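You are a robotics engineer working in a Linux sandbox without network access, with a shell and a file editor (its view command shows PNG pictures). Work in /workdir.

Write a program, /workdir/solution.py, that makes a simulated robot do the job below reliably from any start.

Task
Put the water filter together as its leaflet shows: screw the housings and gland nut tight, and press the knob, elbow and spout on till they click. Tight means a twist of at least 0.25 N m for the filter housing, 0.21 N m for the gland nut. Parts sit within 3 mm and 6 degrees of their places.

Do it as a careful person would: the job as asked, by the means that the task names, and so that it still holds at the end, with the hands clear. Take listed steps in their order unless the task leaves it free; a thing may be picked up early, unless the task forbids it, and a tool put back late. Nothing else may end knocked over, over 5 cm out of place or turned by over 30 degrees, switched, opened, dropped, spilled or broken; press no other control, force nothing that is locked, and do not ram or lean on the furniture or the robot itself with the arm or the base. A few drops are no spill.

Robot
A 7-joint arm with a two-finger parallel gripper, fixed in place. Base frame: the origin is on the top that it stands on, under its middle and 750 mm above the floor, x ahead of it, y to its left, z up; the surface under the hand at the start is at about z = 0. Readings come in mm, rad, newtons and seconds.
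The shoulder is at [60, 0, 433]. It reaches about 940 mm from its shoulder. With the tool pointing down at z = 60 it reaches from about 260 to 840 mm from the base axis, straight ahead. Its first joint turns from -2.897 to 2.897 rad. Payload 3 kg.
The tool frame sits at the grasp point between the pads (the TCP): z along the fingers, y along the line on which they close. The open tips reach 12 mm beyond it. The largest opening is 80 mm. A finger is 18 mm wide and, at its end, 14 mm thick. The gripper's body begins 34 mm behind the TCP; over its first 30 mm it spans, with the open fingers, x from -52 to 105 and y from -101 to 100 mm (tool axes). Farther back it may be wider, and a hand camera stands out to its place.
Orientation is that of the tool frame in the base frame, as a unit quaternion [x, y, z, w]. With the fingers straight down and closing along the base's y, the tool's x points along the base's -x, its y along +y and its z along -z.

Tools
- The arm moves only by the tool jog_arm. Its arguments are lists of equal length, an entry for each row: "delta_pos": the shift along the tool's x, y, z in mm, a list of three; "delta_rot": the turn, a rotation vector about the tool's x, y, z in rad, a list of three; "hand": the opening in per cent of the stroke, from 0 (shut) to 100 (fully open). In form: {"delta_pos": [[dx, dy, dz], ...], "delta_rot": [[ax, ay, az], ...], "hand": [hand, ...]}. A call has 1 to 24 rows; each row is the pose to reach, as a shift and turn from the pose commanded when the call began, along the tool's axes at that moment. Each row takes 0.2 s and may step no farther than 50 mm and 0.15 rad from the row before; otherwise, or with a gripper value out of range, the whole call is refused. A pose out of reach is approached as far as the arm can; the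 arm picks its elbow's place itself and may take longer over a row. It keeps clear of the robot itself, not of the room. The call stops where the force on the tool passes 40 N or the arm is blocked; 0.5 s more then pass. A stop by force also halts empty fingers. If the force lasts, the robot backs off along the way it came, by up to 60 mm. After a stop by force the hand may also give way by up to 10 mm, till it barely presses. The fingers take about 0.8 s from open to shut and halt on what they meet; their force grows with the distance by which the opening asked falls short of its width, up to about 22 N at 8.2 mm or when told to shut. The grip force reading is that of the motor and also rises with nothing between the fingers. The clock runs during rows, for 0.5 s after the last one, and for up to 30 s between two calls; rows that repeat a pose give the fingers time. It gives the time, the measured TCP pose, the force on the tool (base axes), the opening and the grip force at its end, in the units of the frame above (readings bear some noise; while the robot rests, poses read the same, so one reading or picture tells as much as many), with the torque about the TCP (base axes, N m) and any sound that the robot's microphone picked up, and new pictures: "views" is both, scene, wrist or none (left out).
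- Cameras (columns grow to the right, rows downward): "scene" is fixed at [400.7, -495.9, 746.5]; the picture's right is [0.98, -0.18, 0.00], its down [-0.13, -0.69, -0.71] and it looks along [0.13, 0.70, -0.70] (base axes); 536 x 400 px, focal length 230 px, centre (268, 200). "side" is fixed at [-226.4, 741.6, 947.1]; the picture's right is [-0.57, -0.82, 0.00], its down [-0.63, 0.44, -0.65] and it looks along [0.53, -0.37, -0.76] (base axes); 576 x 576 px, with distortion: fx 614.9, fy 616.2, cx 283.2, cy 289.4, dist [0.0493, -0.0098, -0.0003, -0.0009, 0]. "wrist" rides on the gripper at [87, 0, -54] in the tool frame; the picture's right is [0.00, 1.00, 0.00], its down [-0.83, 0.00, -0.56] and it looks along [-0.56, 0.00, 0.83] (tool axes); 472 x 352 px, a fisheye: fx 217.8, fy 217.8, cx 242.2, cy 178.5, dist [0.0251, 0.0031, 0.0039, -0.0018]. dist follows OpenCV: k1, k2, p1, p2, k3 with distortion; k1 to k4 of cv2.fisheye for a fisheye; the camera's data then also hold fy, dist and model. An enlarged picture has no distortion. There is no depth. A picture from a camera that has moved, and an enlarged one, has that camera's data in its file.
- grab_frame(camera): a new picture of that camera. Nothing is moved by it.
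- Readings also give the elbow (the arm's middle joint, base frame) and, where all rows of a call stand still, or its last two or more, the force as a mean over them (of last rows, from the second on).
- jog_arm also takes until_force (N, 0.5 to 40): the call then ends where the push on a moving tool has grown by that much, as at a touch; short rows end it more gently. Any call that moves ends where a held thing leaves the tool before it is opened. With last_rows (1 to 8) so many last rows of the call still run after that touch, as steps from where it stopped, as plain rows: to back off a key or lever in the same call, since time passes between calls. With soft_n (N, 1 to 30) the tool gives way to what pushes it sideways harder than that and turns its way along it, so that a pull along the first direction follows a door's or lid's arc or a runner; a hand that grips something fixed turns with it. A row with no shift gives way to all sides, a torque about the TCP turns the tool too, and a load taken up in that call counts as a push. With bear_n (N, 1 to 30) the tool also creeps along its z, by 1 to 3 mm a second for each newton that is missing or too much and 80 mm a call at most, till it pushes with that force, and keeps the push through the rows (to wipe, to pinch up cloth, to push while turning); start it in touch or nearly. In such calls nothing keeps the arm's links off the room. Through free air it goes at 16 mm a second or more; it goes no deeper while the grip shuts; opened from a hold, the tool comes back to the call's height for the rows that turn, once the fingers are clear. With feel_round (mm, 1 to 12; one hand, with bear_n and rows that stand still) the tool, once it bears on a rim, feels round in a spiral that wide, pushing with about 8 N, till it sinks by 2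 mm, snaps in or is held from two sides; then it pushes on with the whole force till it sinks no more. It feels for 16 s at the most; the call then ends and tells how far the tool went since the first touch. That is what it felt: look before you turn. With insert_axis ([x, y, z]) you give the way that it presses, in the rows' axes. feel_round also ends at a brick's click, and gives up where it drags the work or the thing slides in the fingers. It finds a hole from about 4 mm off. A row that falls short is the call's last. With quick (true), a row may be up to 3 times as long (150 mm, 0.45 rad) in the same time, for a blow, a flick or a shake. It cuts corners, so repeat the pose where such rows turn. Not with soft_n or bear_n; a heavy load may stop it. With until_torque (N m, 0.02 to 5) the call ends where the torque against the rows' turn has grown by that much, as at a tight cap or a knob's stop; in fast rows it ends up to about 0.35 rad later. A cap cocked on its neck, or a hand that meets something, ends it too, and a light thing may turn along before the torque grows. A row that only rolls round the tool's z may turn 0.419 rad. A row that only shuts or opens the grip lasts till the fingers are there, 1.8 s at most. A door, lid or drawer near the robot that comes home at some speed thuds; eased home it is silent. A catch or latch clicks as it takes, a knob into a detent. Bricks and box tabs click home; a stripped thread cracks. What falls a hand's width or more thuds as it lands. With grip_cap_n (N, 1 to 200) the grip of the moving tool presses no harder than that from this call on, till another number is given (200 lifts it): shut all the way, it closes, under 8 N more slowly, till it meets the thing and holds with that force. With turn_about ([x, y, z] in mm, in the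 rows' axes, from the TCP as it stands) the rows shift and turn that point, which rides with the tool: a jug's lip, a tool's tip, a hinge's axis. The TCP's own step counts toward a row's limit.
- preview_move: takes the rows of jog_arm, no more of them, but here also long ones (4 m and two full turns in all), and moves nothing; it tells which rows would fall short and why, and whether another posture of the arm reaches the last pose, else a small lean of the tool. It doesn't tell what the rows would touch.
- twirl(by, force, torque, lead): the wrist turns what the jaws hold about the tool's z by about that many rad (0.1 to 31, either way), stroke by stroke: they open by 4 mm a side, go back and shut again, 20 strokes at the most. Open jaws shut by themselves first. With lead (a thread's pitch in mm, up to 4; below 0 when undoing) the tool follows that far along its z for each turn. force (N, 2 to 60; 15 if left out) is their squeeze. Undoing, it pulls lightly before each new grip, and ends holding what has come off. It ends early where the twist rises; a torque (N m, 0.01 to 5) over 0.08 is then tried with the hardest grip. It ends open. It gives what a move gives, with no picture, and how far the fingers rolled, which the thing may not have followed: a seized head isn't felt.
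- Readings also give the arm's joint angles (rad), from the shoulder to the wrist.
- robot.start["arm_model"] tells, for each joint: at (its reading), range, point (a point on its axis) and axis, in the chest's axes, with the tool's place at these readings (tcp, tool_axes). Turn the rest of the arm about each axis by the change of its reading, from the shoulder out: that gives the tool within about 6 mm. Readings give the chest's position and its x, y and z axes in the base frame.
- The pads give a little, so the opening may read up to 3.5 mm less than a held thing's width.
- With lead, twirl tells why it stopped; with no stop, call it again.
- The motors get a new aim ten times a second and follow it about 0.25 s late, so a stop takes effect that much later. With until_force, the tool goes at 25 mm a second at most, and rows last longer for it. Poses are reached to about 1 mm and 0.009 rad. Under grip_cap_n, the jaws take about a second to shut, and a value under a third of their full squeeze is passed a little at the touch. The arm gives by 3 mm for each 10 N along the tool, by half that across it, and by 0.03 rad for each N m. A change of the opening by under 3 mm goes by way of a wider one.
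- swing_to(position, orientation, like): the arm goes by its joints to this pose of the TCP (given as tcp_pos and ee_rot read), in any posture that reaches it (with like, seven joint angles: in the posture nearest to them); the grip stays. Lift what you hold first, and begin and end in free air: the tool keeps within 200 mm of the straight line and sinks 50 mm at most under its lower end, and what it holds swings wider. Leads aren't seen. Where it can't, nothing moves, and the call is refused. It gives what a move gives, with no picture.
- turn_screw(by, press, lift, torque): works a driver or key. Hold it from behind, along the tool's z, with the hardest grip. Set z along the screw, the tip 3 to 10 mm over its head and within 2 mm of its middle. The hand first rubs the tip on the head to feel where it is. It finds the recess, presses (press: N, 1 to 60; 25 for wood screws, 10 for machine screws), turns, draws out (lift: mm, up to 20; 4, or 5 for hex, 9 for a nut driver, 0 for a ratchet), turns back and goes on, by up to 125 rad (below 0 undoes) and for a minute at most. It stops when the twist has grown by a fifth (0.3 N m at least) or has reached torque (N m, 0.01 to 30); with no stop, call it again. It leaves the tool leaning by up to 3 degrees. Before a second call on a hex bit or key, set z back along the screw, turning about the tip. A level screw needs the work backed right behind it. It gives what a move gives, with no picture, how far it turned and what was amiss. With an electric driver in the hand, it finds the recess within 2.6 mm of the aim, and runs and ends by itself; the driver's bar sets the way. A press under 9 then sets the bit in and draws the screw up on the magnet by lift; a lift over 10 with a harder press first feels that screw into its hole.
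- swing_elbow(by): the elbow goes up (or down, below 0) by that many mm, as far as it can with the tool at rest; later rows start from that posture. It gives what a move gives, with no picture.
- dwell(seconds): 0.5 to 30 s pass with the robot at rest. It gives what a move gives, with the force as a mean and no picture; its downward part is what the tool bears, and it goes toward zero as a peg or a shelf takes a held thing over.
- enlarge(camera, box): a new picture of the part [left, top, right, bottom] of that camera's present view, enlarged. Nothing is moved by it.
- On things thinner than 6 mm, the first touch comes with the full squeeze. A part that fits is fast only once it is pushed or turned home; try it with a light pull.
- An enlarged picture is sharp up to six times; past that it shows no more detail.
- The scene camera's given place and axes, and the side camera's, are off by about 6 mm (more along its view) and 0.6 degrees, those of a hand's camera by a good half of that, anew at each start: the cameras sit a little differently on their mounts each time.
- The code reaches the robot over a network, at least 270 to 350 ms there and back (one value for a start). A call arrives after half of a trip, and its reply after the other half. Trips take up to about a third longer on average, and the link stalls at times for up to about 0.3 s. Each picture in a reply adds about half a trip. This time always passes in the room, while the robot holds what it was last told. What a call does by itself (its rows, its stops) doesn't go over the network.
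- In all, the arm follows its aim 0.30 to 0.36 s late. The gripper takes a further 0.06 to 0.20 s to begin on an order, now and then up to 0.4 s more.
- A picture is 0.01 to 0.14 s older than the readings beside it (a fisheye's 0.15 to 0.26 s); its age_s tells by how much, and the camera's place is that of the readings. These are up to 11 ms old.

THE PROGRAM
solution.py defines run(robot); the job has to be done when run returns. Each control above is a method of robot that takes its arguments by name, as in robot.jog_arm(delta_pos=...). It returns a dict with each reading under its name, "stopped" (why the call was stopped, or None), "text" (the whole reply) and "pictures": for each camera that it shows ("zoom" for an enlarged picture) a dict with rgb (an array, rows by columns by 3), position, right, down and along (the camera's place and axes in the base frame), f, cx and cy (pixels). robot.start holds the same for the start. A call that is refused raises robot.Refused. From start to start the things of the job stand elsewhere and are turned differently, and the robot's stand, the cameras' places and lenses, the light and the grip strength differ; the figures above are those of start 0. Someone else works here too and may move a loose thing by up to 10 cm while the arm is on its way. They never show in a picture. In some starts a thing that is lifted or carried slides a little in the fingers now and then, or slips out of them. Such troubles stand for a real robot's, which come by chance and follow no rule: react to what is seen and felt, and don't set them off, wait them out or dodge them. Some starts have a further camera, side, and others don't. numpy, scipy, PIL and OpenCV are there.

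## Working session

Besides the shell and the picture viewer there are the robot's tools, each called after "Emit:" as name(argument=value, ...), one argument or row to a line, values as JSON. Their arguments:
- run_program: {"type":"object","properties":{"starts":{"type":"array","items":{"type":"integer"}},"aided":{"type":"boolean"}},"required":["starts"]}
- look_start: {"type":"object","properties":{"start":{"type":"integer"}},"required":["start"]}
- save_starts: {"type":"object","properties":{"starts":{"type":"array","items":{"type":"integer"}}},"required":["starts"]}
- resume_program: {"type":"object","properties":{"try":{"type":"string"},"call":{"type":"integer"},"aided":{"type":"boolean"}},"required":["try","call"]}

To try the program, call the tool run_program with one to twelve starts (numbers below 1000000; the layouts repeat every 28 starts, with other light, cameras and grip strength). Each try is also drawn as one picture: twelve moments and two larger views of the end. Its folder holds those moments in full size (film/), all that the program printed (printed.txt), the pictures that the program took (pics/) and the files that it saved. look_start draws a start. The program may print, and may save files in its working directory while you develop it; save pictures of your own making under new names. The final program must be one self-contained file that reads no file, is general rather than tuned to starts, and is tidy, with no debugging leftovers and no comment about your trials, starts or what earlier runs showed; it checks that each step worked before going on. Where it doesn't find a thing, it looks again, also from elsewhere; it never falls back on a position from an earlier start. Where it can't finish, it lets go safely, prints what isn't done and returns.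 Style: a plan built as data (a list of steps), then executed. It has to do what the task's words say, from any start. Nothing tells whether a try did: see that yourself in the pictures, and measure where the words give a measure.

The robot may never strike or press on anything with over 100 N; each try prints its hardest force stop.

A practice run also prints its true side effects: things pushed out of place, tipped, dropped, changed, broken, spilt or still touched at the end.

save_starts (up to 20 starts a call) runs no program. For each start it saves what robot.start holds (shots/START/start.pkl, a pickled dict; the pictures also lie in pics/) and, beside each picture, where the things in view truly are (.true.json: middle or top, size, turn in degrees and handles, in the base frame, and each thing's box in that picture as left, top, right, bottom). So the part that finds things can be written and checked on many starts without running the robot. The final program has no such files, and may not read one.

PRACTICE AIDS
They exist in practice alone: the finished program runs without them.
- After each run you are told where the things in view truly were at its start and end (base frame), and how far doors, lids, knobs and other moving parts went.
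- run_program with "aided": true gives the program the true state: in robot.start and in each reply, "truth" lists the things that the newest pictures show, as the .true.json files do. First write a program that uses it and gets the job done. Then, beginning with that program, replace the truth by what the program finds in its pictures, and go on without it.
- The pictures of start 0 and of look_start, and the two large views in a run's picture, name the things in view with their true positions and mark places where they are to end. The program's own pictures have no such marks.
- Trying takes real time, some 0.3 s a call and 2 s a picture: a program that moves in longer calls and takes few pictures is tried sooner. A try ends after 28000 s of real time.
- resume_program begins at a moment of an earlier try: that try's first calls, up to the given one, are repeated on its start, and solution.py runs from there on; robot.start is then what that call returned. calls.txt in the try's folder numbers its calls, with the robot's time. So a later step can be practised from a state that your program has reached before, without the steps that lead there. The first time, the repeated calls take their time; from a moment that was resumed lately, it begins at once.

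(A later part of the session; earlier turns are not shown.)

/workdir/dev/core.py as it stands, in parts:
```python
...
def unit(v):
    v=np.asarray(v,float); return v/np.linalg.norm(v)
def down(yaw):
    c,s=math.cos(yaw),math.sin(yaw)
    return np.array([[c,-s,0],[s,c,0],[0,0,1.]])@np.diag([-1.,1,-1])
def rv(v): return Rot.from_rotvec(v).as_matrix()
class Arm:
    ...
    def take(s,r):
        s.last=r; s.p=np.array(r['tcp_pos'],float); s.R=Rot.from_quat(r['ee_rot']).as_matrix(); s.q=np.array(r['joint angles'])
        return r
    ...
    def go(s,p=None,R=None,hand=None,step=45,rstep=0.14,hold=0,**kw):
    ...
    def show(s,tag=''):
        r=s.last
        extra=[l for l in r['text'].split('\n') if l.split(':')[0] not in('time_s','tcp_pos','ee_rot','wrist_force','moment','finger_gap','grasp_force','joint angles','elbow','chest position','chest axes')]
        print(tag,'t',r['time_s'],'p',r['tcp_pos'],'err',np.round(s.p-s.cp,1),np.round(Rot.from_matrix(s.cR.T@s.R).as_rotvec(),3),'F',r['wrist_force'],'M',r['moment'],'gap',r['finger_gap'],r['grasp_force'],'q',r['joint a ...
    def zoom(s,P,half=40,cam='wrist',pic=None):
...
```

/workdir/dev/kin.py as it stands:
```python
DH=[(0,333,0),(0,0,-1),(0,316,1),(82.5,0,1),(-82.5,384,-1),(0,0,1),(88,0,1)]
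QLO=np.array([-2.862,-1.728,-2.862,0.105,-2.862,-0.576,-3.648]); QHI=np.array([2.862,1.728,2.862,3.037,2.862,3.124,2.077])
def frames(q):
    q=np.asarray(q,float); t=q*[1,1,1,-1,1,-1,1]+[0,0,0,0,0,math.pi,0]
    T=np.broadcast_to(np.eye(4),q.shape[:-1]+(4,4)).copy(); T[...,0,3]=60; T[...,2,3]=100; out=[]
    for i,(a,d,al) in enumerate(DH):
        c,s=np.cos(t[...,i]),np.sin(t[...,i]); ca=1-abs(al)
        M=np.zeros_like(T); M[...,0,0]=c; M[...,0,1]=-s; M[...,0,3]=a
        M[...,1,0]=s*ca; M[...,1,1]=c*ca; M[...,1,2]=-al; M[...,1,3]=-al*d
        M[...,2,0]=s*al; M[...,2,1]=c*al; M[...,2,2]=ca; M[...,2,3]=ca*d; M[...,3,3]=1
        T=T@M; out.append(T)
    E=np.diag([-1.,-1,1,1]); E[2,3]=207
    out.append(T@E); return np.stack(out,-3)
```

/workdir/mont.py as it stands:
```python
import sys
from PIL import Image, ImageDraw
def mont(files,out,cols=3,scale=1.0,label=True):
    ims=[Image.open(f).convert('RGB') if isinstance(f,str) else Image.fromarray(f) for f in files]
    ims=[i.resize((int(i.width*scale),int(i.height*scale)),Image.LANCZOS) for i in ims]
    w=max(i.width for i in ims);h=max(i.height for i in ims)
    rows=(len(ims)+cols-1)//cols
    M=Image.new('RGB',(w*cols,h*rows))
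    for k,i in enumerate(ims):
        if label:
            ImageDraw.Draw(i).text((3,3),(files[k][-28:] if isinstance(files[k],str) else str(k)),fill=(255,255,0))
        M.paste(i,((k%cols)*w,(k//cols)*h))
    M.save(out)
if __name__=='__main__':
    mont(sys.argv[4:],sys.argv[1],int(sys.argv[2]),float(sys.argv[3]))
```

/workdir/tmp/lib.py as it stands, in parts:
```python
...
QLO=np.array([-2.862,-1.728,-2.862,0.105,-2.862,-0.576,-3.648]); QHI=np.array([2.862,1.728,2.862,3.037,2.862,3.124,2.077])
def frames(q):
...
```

View /workdir/tmp/a.png

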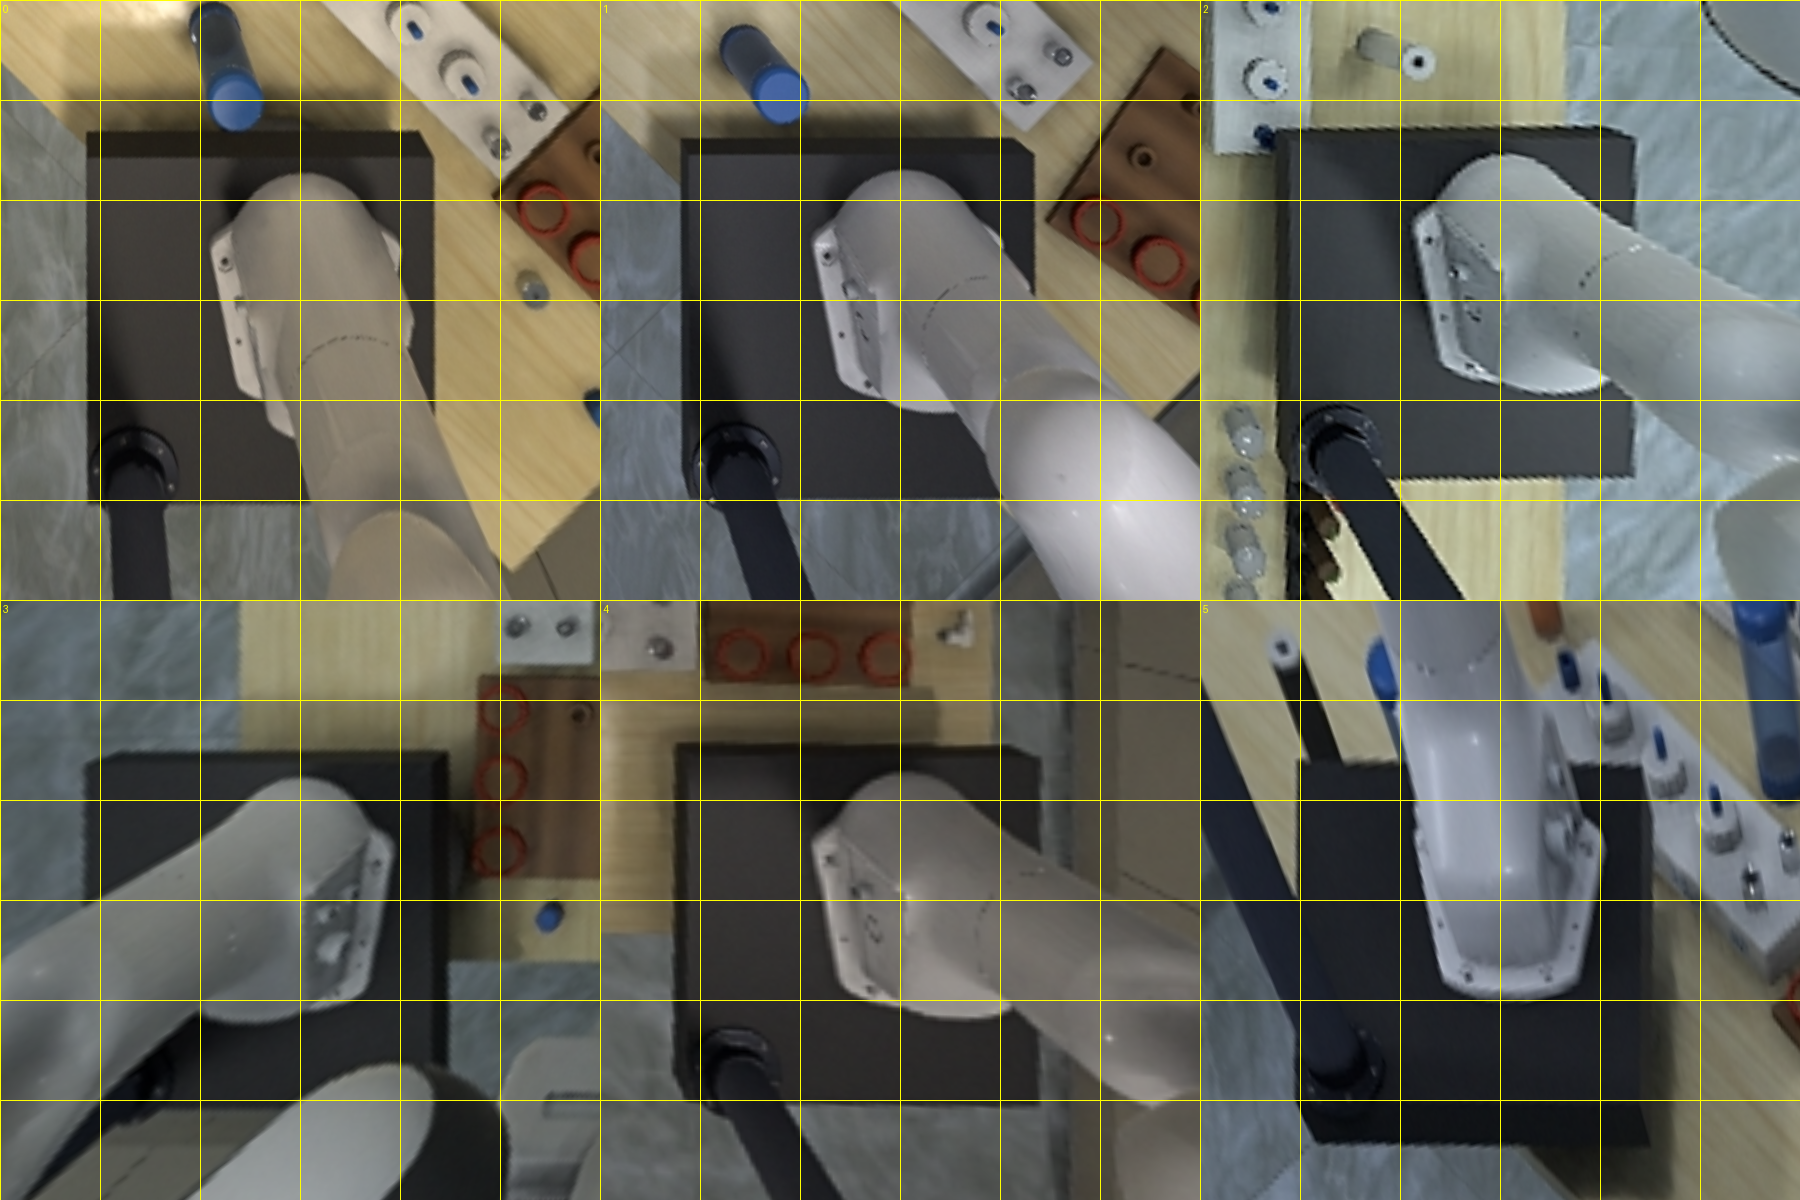

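```bash
cd /workdir
cat >> dev/kin.py <<'E'
def rz(t):
    c,s=np.cos(t),np.sin(t); M=np.zeros(np.shape(t)+(3,3)); M[...,0,0]=c;M[...,1,1]=c;M[...,0,1]=-s;M[...,1,0]=s;M[...,2,2]=1; return M
RX=np.array([[1.,0,0],[0,0,-1],[0,1,0]])
def ik(p,R,q7):
    """all solutions: p (...,3), R (...,3,3), q7 (...) -> q (...,4,7), ok (...,4)"""
    R7=R@np.diag([-1.,-1,1]); R6=R7@rz(-q7)@RX.T
    W=p-207*R7[...,2]-88*R6[...,0]; V=np.einsum('...ji,...j->...i',R6,np.array([60,0,433.])-W)
    L1,L2=math.hypot(316,82.5),math.hypot(384,82.5)
    c=(L1*L1+L2*L2-(V*V).sum(-1))/(2*L1*L2); ok=abs(c)<1
    q4=math.pi+math.atan2(82.5,316)+math.atan2(82.5,384)-np.arccos(np.clip(c,-1,1))
    vx=-82.5*np.cos(q4)+316*np.sin(q4)+82.5; vy=-82.5*np.sin(q4)-316*np.cos(q4)-384
    s5=V[...,2]/vx; ok=ok&(abs(s5)<1); a5=np.arcsin(np.clip(s5,-1,1)); out=[]
    wrap=lambda a:(a+math.pi)%(2*math.pi)-math.pi
    for q5 in (a5,wrap(math.pi-a5)):
        t6=np.arctan2(vy,vx*np.cos(q5))-np.arctan2(V[...,1],V[...,0])
        R3=R6@rz(-t6)@RX.T@rz(-q5)@RX@rz(q4)@RX.T
        q2=np.arccos(np.clip(R3[...,2,2],-1,1)); q1=np.arctan2(R3[...,1,2],R3[...,0,2]); q3=np.arctan2(R3[...,2,1],-R3[...,2,0])
        q6=wrap(math.pi-t6-1.3)+1.3
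        for sg in (0,1):
            out.append(np.stack([wrap(q1+sg*math.pi),q2*(1-2*sg),wrap(q3+sg*math.pi),q4,q5,q6,q7+0*q4],-1))
    q=np.stack(out,-2)
    return q,ok[...,None]&((q>QLO)&(q<QHI)).all(-1)
SPH={1:[(0,-80,0,58),(0,-30,0,62),(0,0,-70,60),(0,0,-120,62),(0,0,-170,62)],
2:[(0,0,30,60),(0,0,80,58),(0,-65,10,58),(0,-120,0,58),(0,-170,0,58)],
3:[(0,0,-60,56),(0,0,-105,60),(82,60,0,55),(82,20,0,56),(40,25,-35,56)],
4:[(0,0,20,56),(0,0,60,55),(-82,100,0,58),(-82,60,0,55),(-40,35,25,56)],
5:[(0,30,0,52),(0,82,0,50),(0,0,-225,58),(0,45,-180,48),(0,72,-135,36),(0,85,-95,34),(0,92,-55,36)],
6:[(0,0,10,52),(88,35,0,47),(88,0,0,47),(88,-20,0,47),(45,10,5,48)],
7:[(0,0,75,46),(40,0,82,30),(68,0,84,24)],
8:[(x,y,z,32) for x in (0,) for y in(-70,-35,0,35,70) for z in (-64,-80)]+[(87,0,-58,24),(60,0,-75,14),(-38,0,-60,22)]}
SL=np.array([k for k in SPH for _ in SPH[k]]); SC=np.array([s for k in SPH for s in SPH[k]],float)
def spheres(q):
    F=frames(q)[...,SL-1,:,:]
    return np.einsum('...ij,...j->...i',F[...,:3,:3],SC[:,:3])+F[...,:3,3]
def boxd(P,c,h):
    d=np.abs(P-c)-h; return np.linalg.norm(np.maximum(d,0),axis=-1)+np.minimum(d.max(-1),0)
def selfclear(q):
    C=spheres(q); r=SC[:,3]; A=SL>=5; B=SL<=2
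    d=np.linalg.norm(C[...,A,None,:]-C[...,None,B,:],axis=-1)-r[A][:,None]-r[B]
    M=SL>=3
    d0=np.minimum(boxd(C[...,M,:],np.array([-27,38,85.]),np.array([173,173,15.])),boxd(C[...,M,:],np.array([10,0,140.]),np.array([60,10,45.]))-70)
    d0=np.minimum(d0,np.linalg.norm(C[...,M,:2]-[-160,168],axis=-1)-30)-r[M]
    return np.minimum(d.min((-1,-2)),d0.min(-1))
def best(p,R,q0=None):
    q7=np.linspace(QLO[6]+.05,QHI[6]-.05,120)
    q,ok=ik(np.array(p,float),R,q7); q=q[ok]
    if not len(q): return None,-1e3
    c=selfclear(q); m=np.minimum(q-QLO,QHI-q).min(-1)
    sc=np.minimum(c,40)+np.minimum(m,.3)*100-3*np.abs(q[:,2])-3*np.abs(q[:,4])
    if q0 is not None: sc-=3*np.abs(q-q0).sum(-1)
    i=sc.argmax(); return q[i],c[i]
E
cat dev/core.py dev/kin.py > tmp/lib.py; cd tmp; python3 - <<'E'
from lib import *
np.set_printoptions(precision=2,suppress=True,linewidth=200)
q=np.array([1.721, -1.033, -1.103, 3.032, -1.047, 1.086, 1.609]); F=frames(q)[-1]
print(ik(F[:3,3],F[:3,:3],q[6]),selfclear(q),selfclear([0.812, -1.691, -0.536, 2.944, -0.555, 1.862, 0.707]))
for z in (45,60,130,160,250):
    for r in (240,265,290):
        print(z,r,[ (round(best([r,0,z],down(y))[1])) for y in np.arange(-3,3.2,.785)], best([r,0,z],down(3.14))[0])
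E
```

```text
(array([[-1.42,  1.03,  2.04,  3.03, -1.05,  1.09,  1.61],
       [ 1.72, -1.03, -1.1 ,  3.03, -1.05,  1.09,  1.61],
       [-1.09,  2.92,  1.47,  3.03, -2.09,  2.89,  1.61],
       [ 2.05, -2.92, -1.67,  3.03, -2.09,  2.89,  1.61]]), array([ True,  True, False, False])) 2.6600213158192645 -4.783926262556676
45 240 [9, 7, -6, 1, -16, 7, -6, 21] [-0.61  0.63  0.25  2.76 -2.58  0.28 -0.95]
45 265 [34, 32, 19, 26, 9, 32, 18, 45] [-0.64  0.64  0.27  2.72 -2.45  0.25 -1.09]
45 290 [59, 56, 43, 51, 34, 57, 43, 70] [ 0.6   0.64 -0.25  2.67  2.35  0.21  1.18]
60 240 [9, 13, -1, 6, -10, 13, -1, 25] [ 0.54  0.56 -0.21  2.78  2.6   0.22  0.89]
60 265 [34, 35, 23, 29, 13, 36, 23, 48] [ 0.56  0.57 -0.22  2.74  2.47  0.19  1.03]
60 290 [59, 59, 46, 53, 37, 59, 46, 73] [ 0.56  0.57 -0.22  2.7   2.33  0.17  1.18]
130 240 [28, 17, -1, 15, -10, 17, -1, 34] [ 0.16  0.25  0.07  2.86  2.66 -0.04  0.7 ]
130 265 [51, 41, 24, 38, 15, 41, 24, 58] [ 0.05  0.28  0.16  2.79  2.59 -0.08  0.75]
130 290 [73, 65, 49, 62, 40, 65, 49, 82] [ 0.05  0.31 -0.27  2.73 -2.48 -0.13 -0.86]
160 240 [29, 23, 6, 20, -4, 23, 6, 39] [ 0.28  0.14 -0.47  2.88 -2.7  -0.15 -0.62]
160 265 [53, 46, 30, 42, 20, 46, 30, 62] [-0.35  0.19  0.54  2.81  2.61 -0.19  0.7 ]
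160 290 [78, 70, 54, 66, 44, 70, 54, 86] [-0.41  0.24  0.59  2.74  2.55 -0.24  0.75]
250 240 [26, 37, 17, 36, 9, 35, 17, 39] [-0.68 -0.25  0.55  2.88 -2.86 -0.5  -0.38]
250 265 [32, 41, 40, 40, 34, 39, 41, 42] [ 0.87 -0.2  -0.75  2.8   2.86 -0.51  0.37]
250 290 [30, 49, 49, 51, 51, 52, 48, 51] [ 1.23 -0.18 -1.11  2.72  2.81 -0.52  0.42]
```

```bash
cd /workdir; cat > dev/e1.py <<'E'
def run(robot):
    a=Arm(robot); a.show('start')
    T={t['name']:np.array(t['centre']) for t in robot.start['truth']}
    def swing(p,R,q=None):
        if q is None: q,c=best(p,R,a.q)
        t=a.last['time_s']; t0=time.time()
        try: a.take(robot.swing_to(position=list(map(float,p)),orientation=Rot.from_matrix(R).as_quat().tolist(),like=q.tolist()))
        except robot.Refused as e: print('refused',e,np.round(q,2),selfclear(q)); return
        a.cp,a.cR=np.array(p,float),R; a.show('swing'); print('   like',np.round(q,3),'dq',np.round(a.q-q,3),round(selfclear(q)),'dt',round(a.last['time_s']-t,1),round(time.time()-t0,1))
    for y in (0,1.57,3.14):
        swing([300,-250,330],down(y))
        a.zoom(a.p+[0,0,60],110,'side')
    r=robot.preview_move(delta_pos=[[0,0,100],[200,0,200]],delta_rot=[[0,0,0]]*2,hand=[100]*2); print(r)
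    def look(P,d,yaw,pitch,half):
        R=down(yaw)@rv([0,math.radians(34.2-pitch),0])
        al=R@unit([-.5617,0,.8273])
        p=np.array(P)-al*d-R@[87,0,-54]
        swing([p[0],p[1],max(p[2],260)],R); a.go(p,R); a.show('look')
        a.zoom(P,half)
        a.go([p[0],p[1],max(p[2],260)],R); a.show()
    B=T['filter base']
    def bp(u,v,z): return np.array([B[0]+v,B[1]-u,z])
    for P,h in [(bp(-150,0,45),40),(bp(0,0,45),40),(bp(150,0,45),50)]:
        look(P,260,3.14,34,h)
    look(T['inlet elbow'],230,1.57,34,40)
    look(T['valve knob'],230,1.57,34,40)
    look(T['valve spindle'],300,1.57,34,40)
    look(T['gland nut'],230,-1.57,34,40)
    look(T['seal ring'],230,1.57,34,40)
    a.go(views='both')
    pickle.dump(a.log,open('log.pkl','wb'))
E
cat dev/core.py dev/kin.py dev/e1.py > solution.py
```

```text
(no output)
```

Emit:
run_program(
  starts=[17],
  aided=true,
)

```text
start 17: the program ran to its end; ended at 76 s after 40 calls; force stops 0; side effects: none; picture: runs/005_start17/film.png
truly, at the start (base frame, mm): seal ring middle [229.0, -215.0, 20.0], turned -91.0 degrees; white cartridge middle [403.0, 311.0, 43.0], turned 110.0 degrees; seal ring middle [228.0, -295.0, 20.0], turned -91.0 degrees; black cartridge middle [244.0, 292.0, 43.0], turned 92.0 degrees; seal ring middle [227.0, -375.0, 20.0], turned -91.0 degrees; orange cartridge middle [128.0, 360.0, 43.0], turned -87.0 degrees; valve spindle middle [298.0, -334.0, 32.0], turned 104.0 degrees; filter housing middle [390.0, 161.0, 60.0], turned 59.0 degrees; filter housing middle [264.0, 370.0, 60.0], turned 11.0 degrees; filter housing middle [352.0, 402.0, 60.0], turned 60.0 degrees; gland nut middle [90.0, -359.0, 7.0], turned 140.0 degrees; valve knob middle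 [391.0, -94.0, 10.0], turned -86.0 degrees; swivel spout middle [392.0, -339.0, 86.0], turned 179.0 degrees; inlet elbow middle [370.0, -36.0, 8.0], turned 7.0 degrees; filter base middle [265.0, 60.0, 32.0], turned -90.0 degrees; water filter leaflet middle [577.0, 141.0, 133.0], turned -92.0 degrees
truly, at the end (base frame, mm): seal ring middle [229.0, -215.0, 20.0], turned -91.0 degrees; white cartridge middle [403.0, 311.0, 43.0], turned 110.0 degrees; seal ring middle [228.0, -295.0, 20.0], turned -91.0 degrees; black cartridge middle [244.0, 292.0, 43.0], turned 92.0 degrees; seal ring middle [227.0, -375.0, 20.0], turned -91.0 degrees; orange cartridge middle [128.0, 360.0, 43.0], turned -87.0 degrees; valve spindle middle [298.0, -334.0, 32.0], turned 104.0 degrees; filter housing middle [390.0, 161.0, 60.0], turned 59.0 degrees; filter housing middle [264.0, 370.0, 60.0], turned 11.0 degrees; filter housing middle [352.0, 402.0, 60.0], turned 60.0 degrees; gland nut middle [90.0, -359.0, 7.0], turned 140.0 degrees; valve knob middle [391.0, -94.0, 10.0], turned -86.0 degrees; swivel spout middle [392.0, -339.0, 86.0], turned 179.0 degrees; inlet elbow middle [370.0, -36.0, 8.0], turned 7.0 degrees; filter parts board middle [310.0, -296.0, 22.0], turned -91.0 degrees
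, 259.9] err [-0.2  0.  -0.1] [ 0.    -0.003 -0.001] F [0.5, -0.5, 0.0] M [0.04, -0.02, 0.01] gap 80.1 0.1 q [0.41, 0.707, -1.44, 2.396, 0.956, 0.906, -3.278] | None | []
   like [ 0.423  0.781 -1.46   2.39   1.022  0.958 -3.314] dq [-0.013 -0.074  0.02   0.006 -0.066 -0.052  0.036] 150 dt 2.8 2.2
look t 55.6 p [299.3, -414.8, 225.7] err [ 1.4  0.  -0.8] [-0.003 -0.003  0.002] F [-0.9, -0.3, -0.5] M [0.01, 0.01, 0.05] gap 80.1 0.1 q [0.316, 0.717, -1.307, 2.391, 1.019, 0.838, -3.307] | None | ["joints allow a turn about the tool's z of: [5.411, -0.698]"]
 t 57.4 p [298.6, -412.2, 259.4] err [ 0.7  2.6 -0.6] [-0.    -0.001  0.002] F [0.2, 0.3, -0.4] M [0.02, -0.06, -0.01] gap 80.1 0.1 q [0.421, 0.7, -1.44, 2.403, 0.953, 0.897, -3.271] | None | ["joints allow a turn about the tool's z of: [5.411, -0.873]"]
swing t 61.9 p [89.9, -317.3, 260.3] err [-0.1 -0.   0.3] [-0.     0.002  0.001] F [-0.6, -0.4, -0.3] M [0.01, 0.02, 0.01] gap 80.1 0.0 q [0.52, 1.134, -1.763, 2.855, 1.257, 1.211, -0.749] | None | []
   like [ 0.51   1.183 -1.752  2.854  1.283  1.252 -0.762] dq [ 0.01  -0.049 -0.011  0.001 -0.026 -0.041  0.013] 76 dt 4.5 2.8
look t 63.4 p [87.9, -315.4, 144.2] err [-2.1  1.9  0.8] [ 0.     0.005 -0.002] F [0.5, -0.5, -0.3] M [-0.02, 0.01, 0.01] gap 80.1 0.0 q [0.274, 1.096, -1.283, 2.794, 1.662, 1.033, -0.906] | None | ["joints allow a turn about the tool's z of: [2.967, -2.793]"]
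 t 65.6 p [91.7, -316.4, 261.0] err [1.7 0.9 1. ] [-0.     0.002 -0.001] F [0.6, 0.3, 0.1] M [0.01, 0.0, -0.05] gap 80.1 0.0 q [0.531, 1.131, -1.768, 2.857, 1.251, 1.208, -0.744] | None | ["joints allow a turn about the tool's z of: [2.793, -3.491]"]
swing t 70.1 p [226.7, -416.8, 259.8] err [-0.3 -0.1 -0.2] [-0.    -0.003  0.002] F [0.5, -1.4, 0.0] M [0.01, 0.0, 0.0] gap 80.1 0.0 q [0.367, 0.443, -1.496, 2.524, 0.712, 0.716, -3.266] | None | []
   like [ 0.376  0.506 -1.501  2.516  0.785  0.751 -3.314] dq [-0.009 -0.063  0.005  0.008 -0.073 -0.035  0.048] 135 dt 4.5 2.0
look t 71.7 p [229.6, -414.8, 156.9] err [2.6 1.9 0.5] [-0.    -0.006  0.002] F [-0.4, 0.5, 0.6] M [0.02, -0.02, 0.04] gap 80.1 0.0 q [-0.094, 0.579, -0.939, 2.468, 1.025, 0.545, -3.466] | None | ["joints allow a turn about the tool's z of: [5.585, -1.745]"]
 t 74.0 p [227.5, -416.8, 262.4] err [ 0.5 -0.1  2.4] [-0.    -0.003  0.002] F [-0.2, 0.4, -0.7] M [0.01, -0.02, 0.02] gap 80.1 0.0 q [0.377, 0.408, -1.506, 2.527, 0.663, 0.702, -3.229] | None | ["joints allow a turn about the tool's z of: [5.585, -0.873]"]
```

```bash
cd /workdir; d=$(ls -d runs/* | tail -1); ls $d $d/pics | head -20; cat $d/printed.txt | cut -c1-420
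```

```text
runs/005_start17:
calls.txt
film
film.png
log.pkl
pics
printed.txt
solution.py

runs/005_start17/pics:
000_scene.json
000_scene.png
000_side.json
000_side.png
000_wrist.json
000_wrist.png
002_zoom.json
002_zoom.png
005_zoom.json
005_zoom.png
start t 0.0 p [309.8, 270.3, 326.7] err [0. 0. 0.] [0. 0. 0.] F [0.0, -0.4, -0.6] M [0.03, 0.0, -0.01] gap 80.1 0.1 q [0.782, -0.387, 0.045, 2.775, 0.024, 0.756, 0.806] | None | []
swing t 3.7 p [299.8, -250.0, 329.8] err [-0.2  0.  -0.2] [ 0.    -0.002 -0.002] F [-0.5, -0.3, 0.0] M [0.01, -0.02, 0.0] gap 80.1 0.0 q [-0.836, -0.473, 0.031, 2.834, 0.023, 0.78, -0.824] | None | []
   like [-0.812 -0.472  0.007  2.833  0.004  0.78  -0.809] dq [-0.024 -0.001  0.024  0.001  0.019 -0.    -0.015] 77 dt 3.7 2.5
swing t 7.3 p [300.0, -249.9, 330.1] err [0.  0.1 0.1] [ 0.     0.    -0.001] F [-0.7, 0.9, 0.2] M [0.0, 0.0, -0.02] gap 80.1 0.0 q [-0.75, -0.473, -0.059, 2.834, -0.04, 0.78, -2.346] | None | []
   like [-0.793 -0.472 -0.014  2.833 -0.009  0.78  -2.369] dq [ 0.043 -0.001 -0.045  0.001 -0.031 -0.     0.023] 76 dt 3.6 2.1
swing t 10.6 p [300.0, -249.7, 329.8] err [ 0.   0.3 -0.2] [ 0.     0.004 -0.004] F [0.6, -0.2, -0.8] M [0.0, 0.01, 0.0] gap 80.1 0.0 q [0.147, -0.81, -1.014, 2.779, -0.794, 1.033, -3.355] | None | []
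   like [ 0.136 -0.794 -1.002  2.779 -0.78   1.025 -3.362] dq [ 0.011 -0.016 -0.012  0.    -0.014  0.008  0.007] 89 dt 3.3 2.0
{'stopped': None, 'text': 'every row is in reach', 'every row is in reach': '', 'truth': [{'name': 'seal ring', 'centre': [229.0, -215.0, 20.0], 'size': [55.0, 55.0, 4.0], 'yaw': -91.0, 'tilt': 0, 'foot_top_z': [18.0, 22.0]}, {'name': 'white cartridge', 'centre': [403.0, 311.0, 43.0], 'size': [35.0, 33.0, 85.0], 'yaw': 110.0, 'tilt': 0, 'foot_top_z': [0.0, 85.0]}, {'name': 'seal ring', 'centre': [228.0, -295.0, 20.0]
swing t 15.1 p [323.4, 210.4, 259.7] err [-0.1  0.5 -0.3] [0.    0.003 0.   ] F [-0.4, 0.0, 0.3] M [-0.03, 0.03, 0.03] gap 80.1 0.0 q [1.7, -0.639, -1.213, 2.852, -0.92, 0.78, -1.826] | None | []
   like [ 1.724 -0.677 -1.242  2.846 -0.959  0.813 -1.802] dq [-0.024  0.038  0.029  0.006  0.039 -0.033 -0.024] 41 dt 4.5 2.5
look t 16.4 p [323.8, 209.8, 205.9] err [ 0.3 -0.1 -0.4] [0.    0.001 0.   ] F [-0.2, 0.5, 0.5] M [0.0, -0.01, -0.02] gap 80.1 0.1 q [1.957, -0.422, -1.524, 2.848, -0.976, 0.52, -1.796] | None | ["joints allow a turn about the tool's z of: [4.363, -1.92]"]
 t 18.5 p [322.6, 210.7, 260.9] err [-0.9  0.8  0.9] [0.    0.003 0.   ] F [0.3, 0.0, 0.0] M [0.0, -0.01, 0.0] gap 80.1 0.1 q [1.688, -0.63, -1.197, 2.855, -0.908, 0.773, -1.833] | None | ["joints allow a turn about the tool's z of: [4.363, -1.92]"]
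swing t 24.7 p [323.4, 59.9, 259.3] err [-0.1 -0.  -0.7] [ 0.    -0.003 -0.002] F [1.2, 0.1, -0.2] M [0.02, -0.03, -0.04] gap 80.1 0.1 q [1.862, -0.15, -1.543, 2.59, 2.861, -0.574, 0.557] | None | []
   like [ 1.845 -0.151 -1.525  2.59   2.859 -0.574  0.562] dq [ 0.017  0.001 -0.018 -0.     0.002 -0.    -0.005] 52 dt 6.2 2.8
look t 26.1 p [325.2, 60.4, 205.7] err [ 1.7  0.5 -0.6] [ 0.002 -0.003 -0.002] F [0.6, 0.2, 0.0] M [-0.01, -0.01, 0.03] gap 80.1 0.1 q [2.421, -0.281, -2.035, 2.621, 2.555, -0.459, 0.906] | None | ["joints allow a turn about the tool's z of: [1.396, -4.887]"]
 t 28.1 p [324.1, 60.5, 260.3] err [0.6 0.6 0.3] [ 0.002  0.009 -0.004] F [-0.2, -0.3, 0.5] M [-0.02, 0.01, 0.01] gap 80.1 0.1 q [1.808, -0.154, -1.484, 2.594, 2.85, -0.567, 0.569] | None | ["joints allow a turn about the tool's z of: [1.396, -4.189]"]
swing t 32.0 p [323.2, -90.3, 259.8] err [-0.3 -0.2 -0.2] [0.002 0.003 0.   ] F [0.0, 0.4, 0.3] M [-0.02, -0.03, 0.0] gap 80.1 0.1 q [1.766, 1.447, -1.747, 2.972, 1.382, 1.478, 1.934] | None | []
   like [ 1.762  1.48  -1.739  2.97   1.393  1.509  1.932] dq [ 0.004 -0.033 -0.008  0.002 -0.011 -0.031  0.002] 40 dt 3.9 2.0
look t 33.4 p [322.4, -90.5, 206.7] err [-1.1 -0.4  0.4] [ 0.002  0.001 -0.002] F [0.6, -0.7, 0.8] M [0.01, 0.01, -0.04] gap 80.1 0.1 q [1.735, 1.382, -1.525, 2.972, 1.588, 1.379, 1.908] | None | ["joints allow a turn about the tool's z of: [0.0, -5.411]"]
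 t 35.4 p [322.1, -89.5, 260.7] err [-1.4  0.6  0.7] [ 0.002  0.003 -0.002] F [-0.6, 0.1, 0.0] M [0.02, -0.01, -0.02] gap 80.1 0.1 q [1.775, 1.447, -1.752, 2.978, 1.377, 1.478, 1.939] | None | ["joints allow a turn about the tool's z of: [0.175, -5.76]"]
swing t 42.8 p [369.6, -77.4, 260.5] err [-0.4  0.3  0.5] [-0.001  0.001 -0.004] F [-0.3, -0.9, 0.3] M [-0.05, -0.02, 0.0] gap 80.1 0.1 q [1.726, 1.271, -1.735, 2.85, 1.325, 1.328, -2.69] | None | []
   like [ 1.715  1.331 -1.723  2.846  1.354  1.382 -2.7  ] dq [ 0.011 -0.06  -0.012  0.004 -0.029 -0.054  0.01 ] 78 dt 7.4 4.8
look t 44.4 p [369.9, -80.2, 146.4] err [-0.1 -2.5  2. ] [-0.001  0.001 -0.004] F [0.0, 0.1, 0.4] M [0.0, 0.02, 0.0] gap 80.1 0.0 q [1.55, 1.246, -1.299, 2.793, 1.71, 1.171, -2.798] | None | ["joints allow a turn about the tool's z of: [4.887, -0.873]"]
 t 46.5 p [369.0, -78.1, 261.2] err [-1.  -0.4  1.2] [-0.001  0.001 -0.004] F [0.5, 0.6, 0.1] M [-0.02, 0.0, -0.01] gap 80.1 0.1 q [1.728, 1.271, -1.738, 2.852, 1.321, 1.326, -2.69] | None | ["joints allow a turn about the tool's z of: [4.712, -1.571]"]
swing t 48.0 p [391.2, -135.9, 260.1] err [ 0.2 -0.2  0.1] [-0.001 -0.002 -0.004] F [0.7, -0.1, 0.8] M [-0.03, -0.02, -0.02] gap 80.1 0.1 q [1.457, 1.201, -1.693, 2.733, 1.306, 1.278, -2.831] | None | []
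   like [ 1.451  1.267 -1.688  2.732  1.34   1.335 -2.842] dq [ 0.006 -0.066 -0.005  0.001 -0.034 -0.057  0.011] 108 dt 1.5 1.0
look t 49.6 p [392.2, -136.5, 146.8] err [ 1.2 -0.8  0.4] [-0.001  0.001 -0.004] F [0.5, -0.3, 0.8] M [0.01, 0.0, 0.01] gap 80.1 0.1 q [1.288, 1.211, -1.299, 2.679, 1.644, 1.126, -2.929] | None | ["joints allow a turn about the tool's z of: [4.887, -0.698]"]
 t 51.6 p [390.9, -135.2, 260.4] err [-0.1  0.5  0.4] [ 0.     0.002 -0.001] F [0.2, -0.8, 0.3] M [0.05, -0.02, 0.02] gap 80.1 0.1 q [1.464, 1.197, -1.695, 2.737, 1.306, 1.272, -2.827] | None | ["joints allow a turn about the tool's z of: [4.887, -0.873]"]
swing t 54.4 p [297.7, -414.8, 259.9] err [-0.2  0.  -0.1] [ 0.    -0.003 -0.001] F [0.5, -0.5, 0.0] M [0.04, -0.02, 0.01] gap 80.1 0.1 q [0.41, 0.707, -1.44, 2.396, 0.956, 0.906, -3.278] | None | []
   like [ 0.423  0.781 -1.46   2.39   1.022  0.958 -3.314] dq [-0.013 -0.074  0.02   0.006 -0.066 -0.052  0.036] 150 dt 2.8 2.2
look t 55.6 p [299.3, -414.8, 225.7] err [ 1.4  0.  -0.8] [-0.003 -0.003  0.002] F [-0.9, -0.3, -0.5] M [0.01, 0.01, 0.05] gap 80.1 0.1 q [0.316, 0.717, -1.307, 2.391, 1.019, 0.838, -3.307] | None | ["joints allow a turn about the tool's z of: [5.411, -0.698]"]
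 t 57.4 p [298.6, -412.2, 259.4] err [ 0.7  2.6 -0.6] [-0.    -0.001  0.002] F [0.2, 0.3, -0.4] M [0.02, -0.06, -0.01] gap 80.1 0.1 q [0.421, 0.7, -1.44, 2.403, 0.953, 0.897, -3.271] | None | ["joints allow a turn about the tool's z of: [5.411, -0.873]"]
swing t 61.9 p [89.9, -317.3, 260.3] err [-0.1 -0.   0.3] [-0.     0.002  0.001] F [-0.6, -0.4, -0.3] M [0.01, 0.02, 0.01] gap 80.1 0.0 q [0.52, 1.134, -1.763, 2.855, 1.257, 1.211, -0.749] | None | []
   like [ 0.51   1.183 -1.752  2.854  1.283  1.252 -0.762] dq [ 0.01  -0.049 -0.011  0.001 -0.026 -0.041  0.013] 76 dt 4.5 2.8
look t 63.4 p [87.9, -315.4, 144.2] err [-2.1  1.9  0.8] [ 0.     0.005 -0.002] F [0.5, -0.5, -0.3] M [-0.02, 0.01, 0.01] gap 80.1 0.0 q [0.274, 1.096, -1.283, 2.794, 1.662, 1.033, -0.906] | None | ["joints allow a turn about the tool's z of: [2.967, -2.793]"]
 t 65.6 p [91.7, -316.4, 261.0] err [1.7 0.9 1. ] [-0.     0.002 -0.001] F [0.6, 0.3, 0.1] M [0.01, 0.0, -0.05] gap 80.1 0.0 q [0.531, 1.131, -1.768, 2.857, 1.251, 1.208, -0.744] | None | ["joints allow a turn about the tool's z of: [2.793, -3.491]"]
swing t 70.1 p [226.7, -416.8, 259.8] err [-0.3 -0.1 -0.2] [-0.    -0.003  0.002] F [0.5, -1.4, 0.0] M [0.01, 0.0, 0.0] gap 80.1 0.0 q [0.367, 0.443, -1.496, 2.524, 0.712, 0.716, -3.266] | None | []
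   like [ 0.376  0.506 -1.501  2.516  0.785  0.751 -3.314] dq [-0.009 -0.063  0.005  0.008 -0.073 -0.035  0.048] 135 dt 4.5 2.0
look t 71.7 p [229.6, -414.8, 156.9] err [2.6 1.9 0.5] [-0.    -0.006  0.002] F [-0.4, 0.5, 0.6] M [0.02, -0.02, 0.04] gap 80.1 0.0 q [-0.094, 0.579, -0.939, 2.468, 1.025, 0.545, -3.466] | None | ["joints allow a turn about the tool's z of: [5.585, -1.745]"]
 t 74.0 p [227.5, -416.8, 262.4] err [ 0.5 -0.1  2.4] [-0.    -0.003  0.002] F [-0.2, 0.4, -0.7] M [0.01, -0.02, 0.02] gap 80.1 0.0 q [0.377, 0.408, -1.506, 2.527, 0.663, 0.702, -3.229] | None | ["joints allow a turn about the tool's z of: [5.585, -0.873]"]
```

```bash
cd /workdir; d=$(ls -d runs/* | tail -1); python3 mont.py tmp/a.png 4 1 $d/pics/*zoom.png $(ls $d/pics/*wrist.png | tail -1)
```

```text
(no output)
```

View /workdir/tmp/a.png

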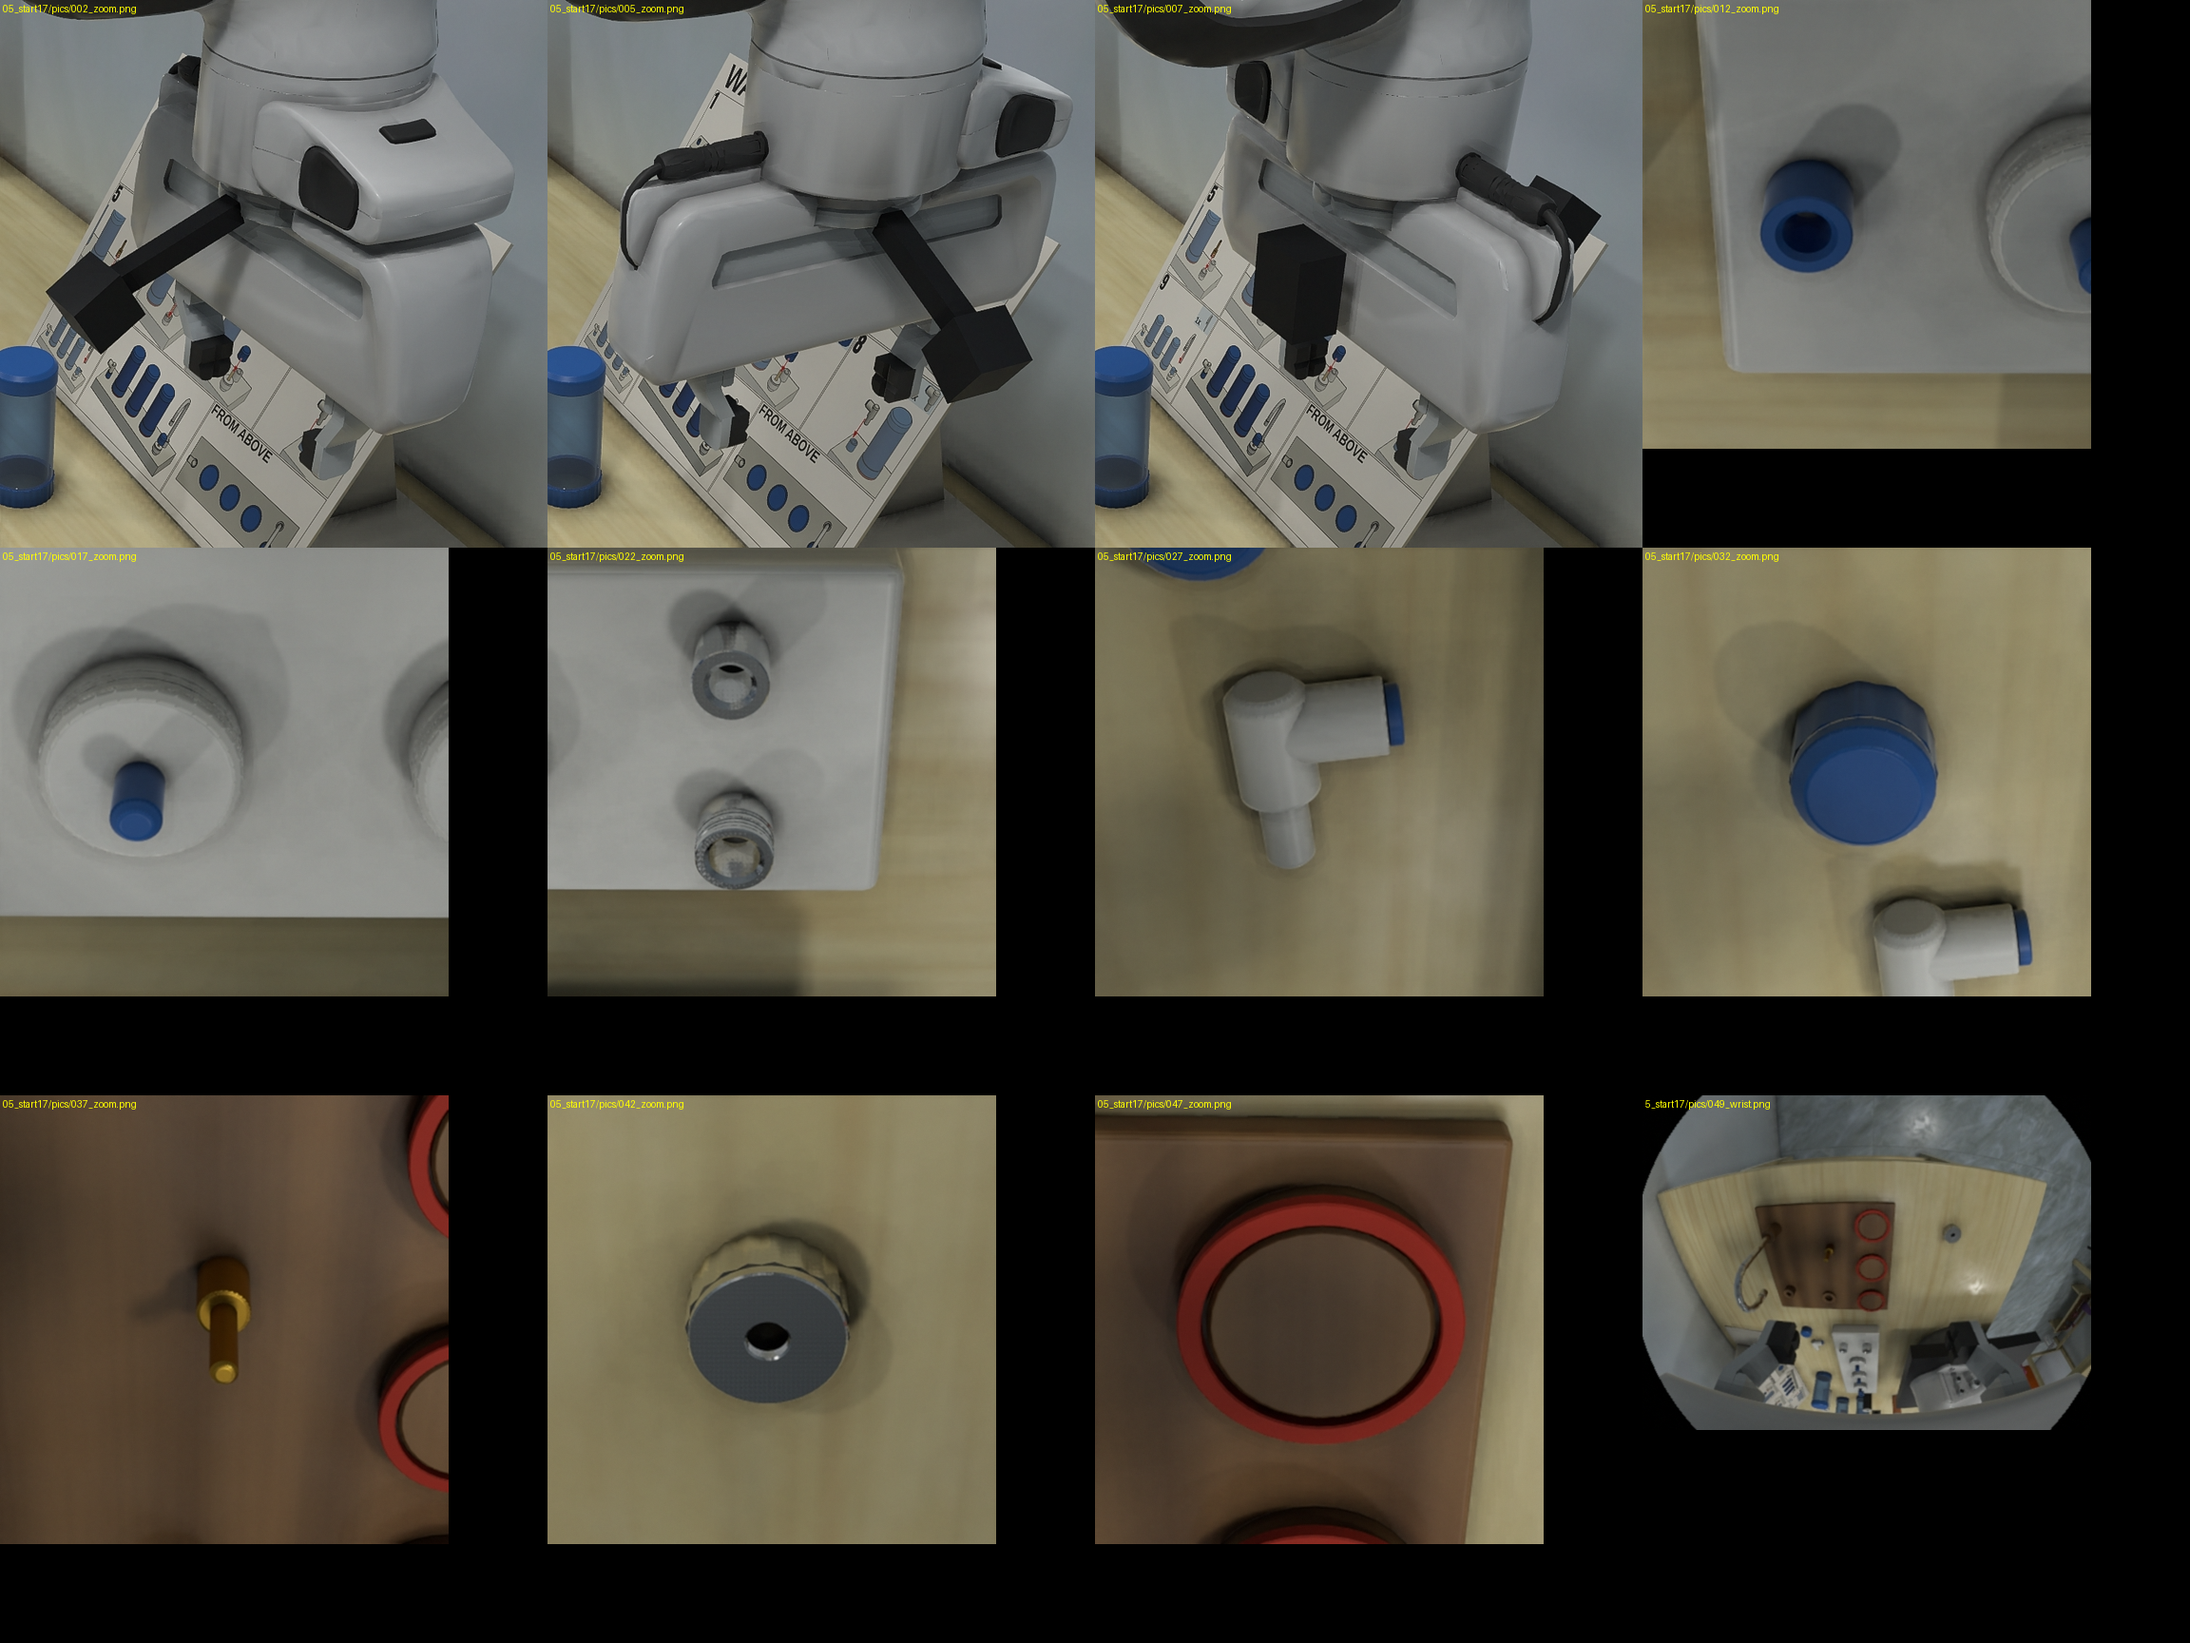

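```bash
cd /workdir/tmp; python3 - <<'E'
from lib import *
np.set_printoptions(precision=4,suppress=True,linewidth=200)
L=pickle.load(open('../runs/005_start17/log.pkl','rb'))
for z,p,R in L[3:]:
    A=np.array([z['right'],z['down'],z['along']]).T
    M=np.array([[0,1,0],unit([-.8273,0,-.5617]),unit([-.5617,0,.8273])]).T
    Rc=A@M.T
    print(np.round(Rc.T@(z['position']-p),2),Rot.from_matrix(R.T@Rc).as_rotvec(),z['f'],z['cx'],z['cy'])
E
cd ..; cat > dev/e1.py <<'E'
import sys
def run(robot):
    out=open('out.txt','w'); sys.stdout=out
    a=Arm(robot); a.show('start')
    T={t['name']:np.array(t['centre']) for t in robot.start['truth']}
    def swing(p,R,q=None):
        if q is None: q,c=best(p,R,a.q)
        if q is None: return False
        try: a.take(robot.swing_to(position=list(map(float,p)),orientation=Rot.from_matrix(R).as_quat().tolist(),like=q.tolist()))
        except robot.Refused as e: print('refused',e,np.round(q,2),selfclear(q)); return False
        a.cp,a.cR=np.array(p,float),R; a.show('swing'); return True
    def pose(P,d,yaw,pitch):
        R=down(yaw)@rv([0,math.radians(34.2-pitch),0])
        al=R@unit([-.5617,0,.8273])
        p=np.array(P)-al*d-R@[87,0,-54]
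        swing(p,R); a.take(robot.dwell(seconds=1)); a.show('dwell')
    B=np.array([265,260,32.])
    def bp(u,v,z): return np.array([B[0]+v,B[1]-u,z])
    for yaw,pitch,d in [(0,15,380),(1.57,34,400),(3.14,25,380),(-1.57,34,400),(0.8,50,480)]:
        pose(bp(0,0,45),d,yaw,pitch)
        for u in (-130,-20,130): a.zoom(bp(u,0,45),40)
    pose([400,-120,60],450,0.3,45)
    for k in ('swivel spout',): a.zoom(T[k],50)
    for k in ('inlet elbow','valve knob'): a.zoom(T[k],30)
    a.zoom([270,-91,20],40)
    pose([400,-120,60],450,-1.3,45)
    for k in ('swivel spout',): a.zoom(T[k],50)
    for k in ('inlet elbow','valve knob'): a.zoom(T[k],30)
    a.zoom([270,-91,20],40)
    a.zoom(T['valve spindle'],30)
    pose([360,480,60],450,1.0,45)
    a.zoom([347,518,60],40);a.zoom([382,427,43],30)
    for h in (100,50,0):
        a.go(hand=h,hold=5); a.zoom(a.p,110)
    a.go(views='both')
    pickle.dump(a.log,open('log.pkl','wb')); out.flush()
E
cat dev/core.py dev/kin.py dev/e1.py > solution.py
```

```text
[ 86.9   -0.17 -53.77] [ 0.0005 -0.0003 -0.0003] 1257.7 236.9 239.1
[ 87.23  -0.26 -53.56] [-0.0009  0.0005  0.0001] 1257.7 236.9 232.6
[ 87.03  -0.34 -53.53] [0.0001 0.0002 0.0015] 993.7 237.0 243.2
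[ 86.45  -0.46 -53.76] [ 0.0006 -0.0014  0.0029] 1257.7 242.7 232.6
[ 86.36  -0.56 -53.94] [ 0.0005 -0.0012  0.0029] 1257.7 231.1 232.6
[ 86.14  -0.5  -53.64] [ 0.002   0.0007 -0.0011] 1257.7 236.9 239.1
[ 87.07   0.65 -53.56] [-0.0006 -0.0034  0.0015] 1255.7 225.0 226.7
[ 86.26  -0.38 -53.66] [0.0009 0.0021 0.001 ] 1255.7 225.0 256.8
```

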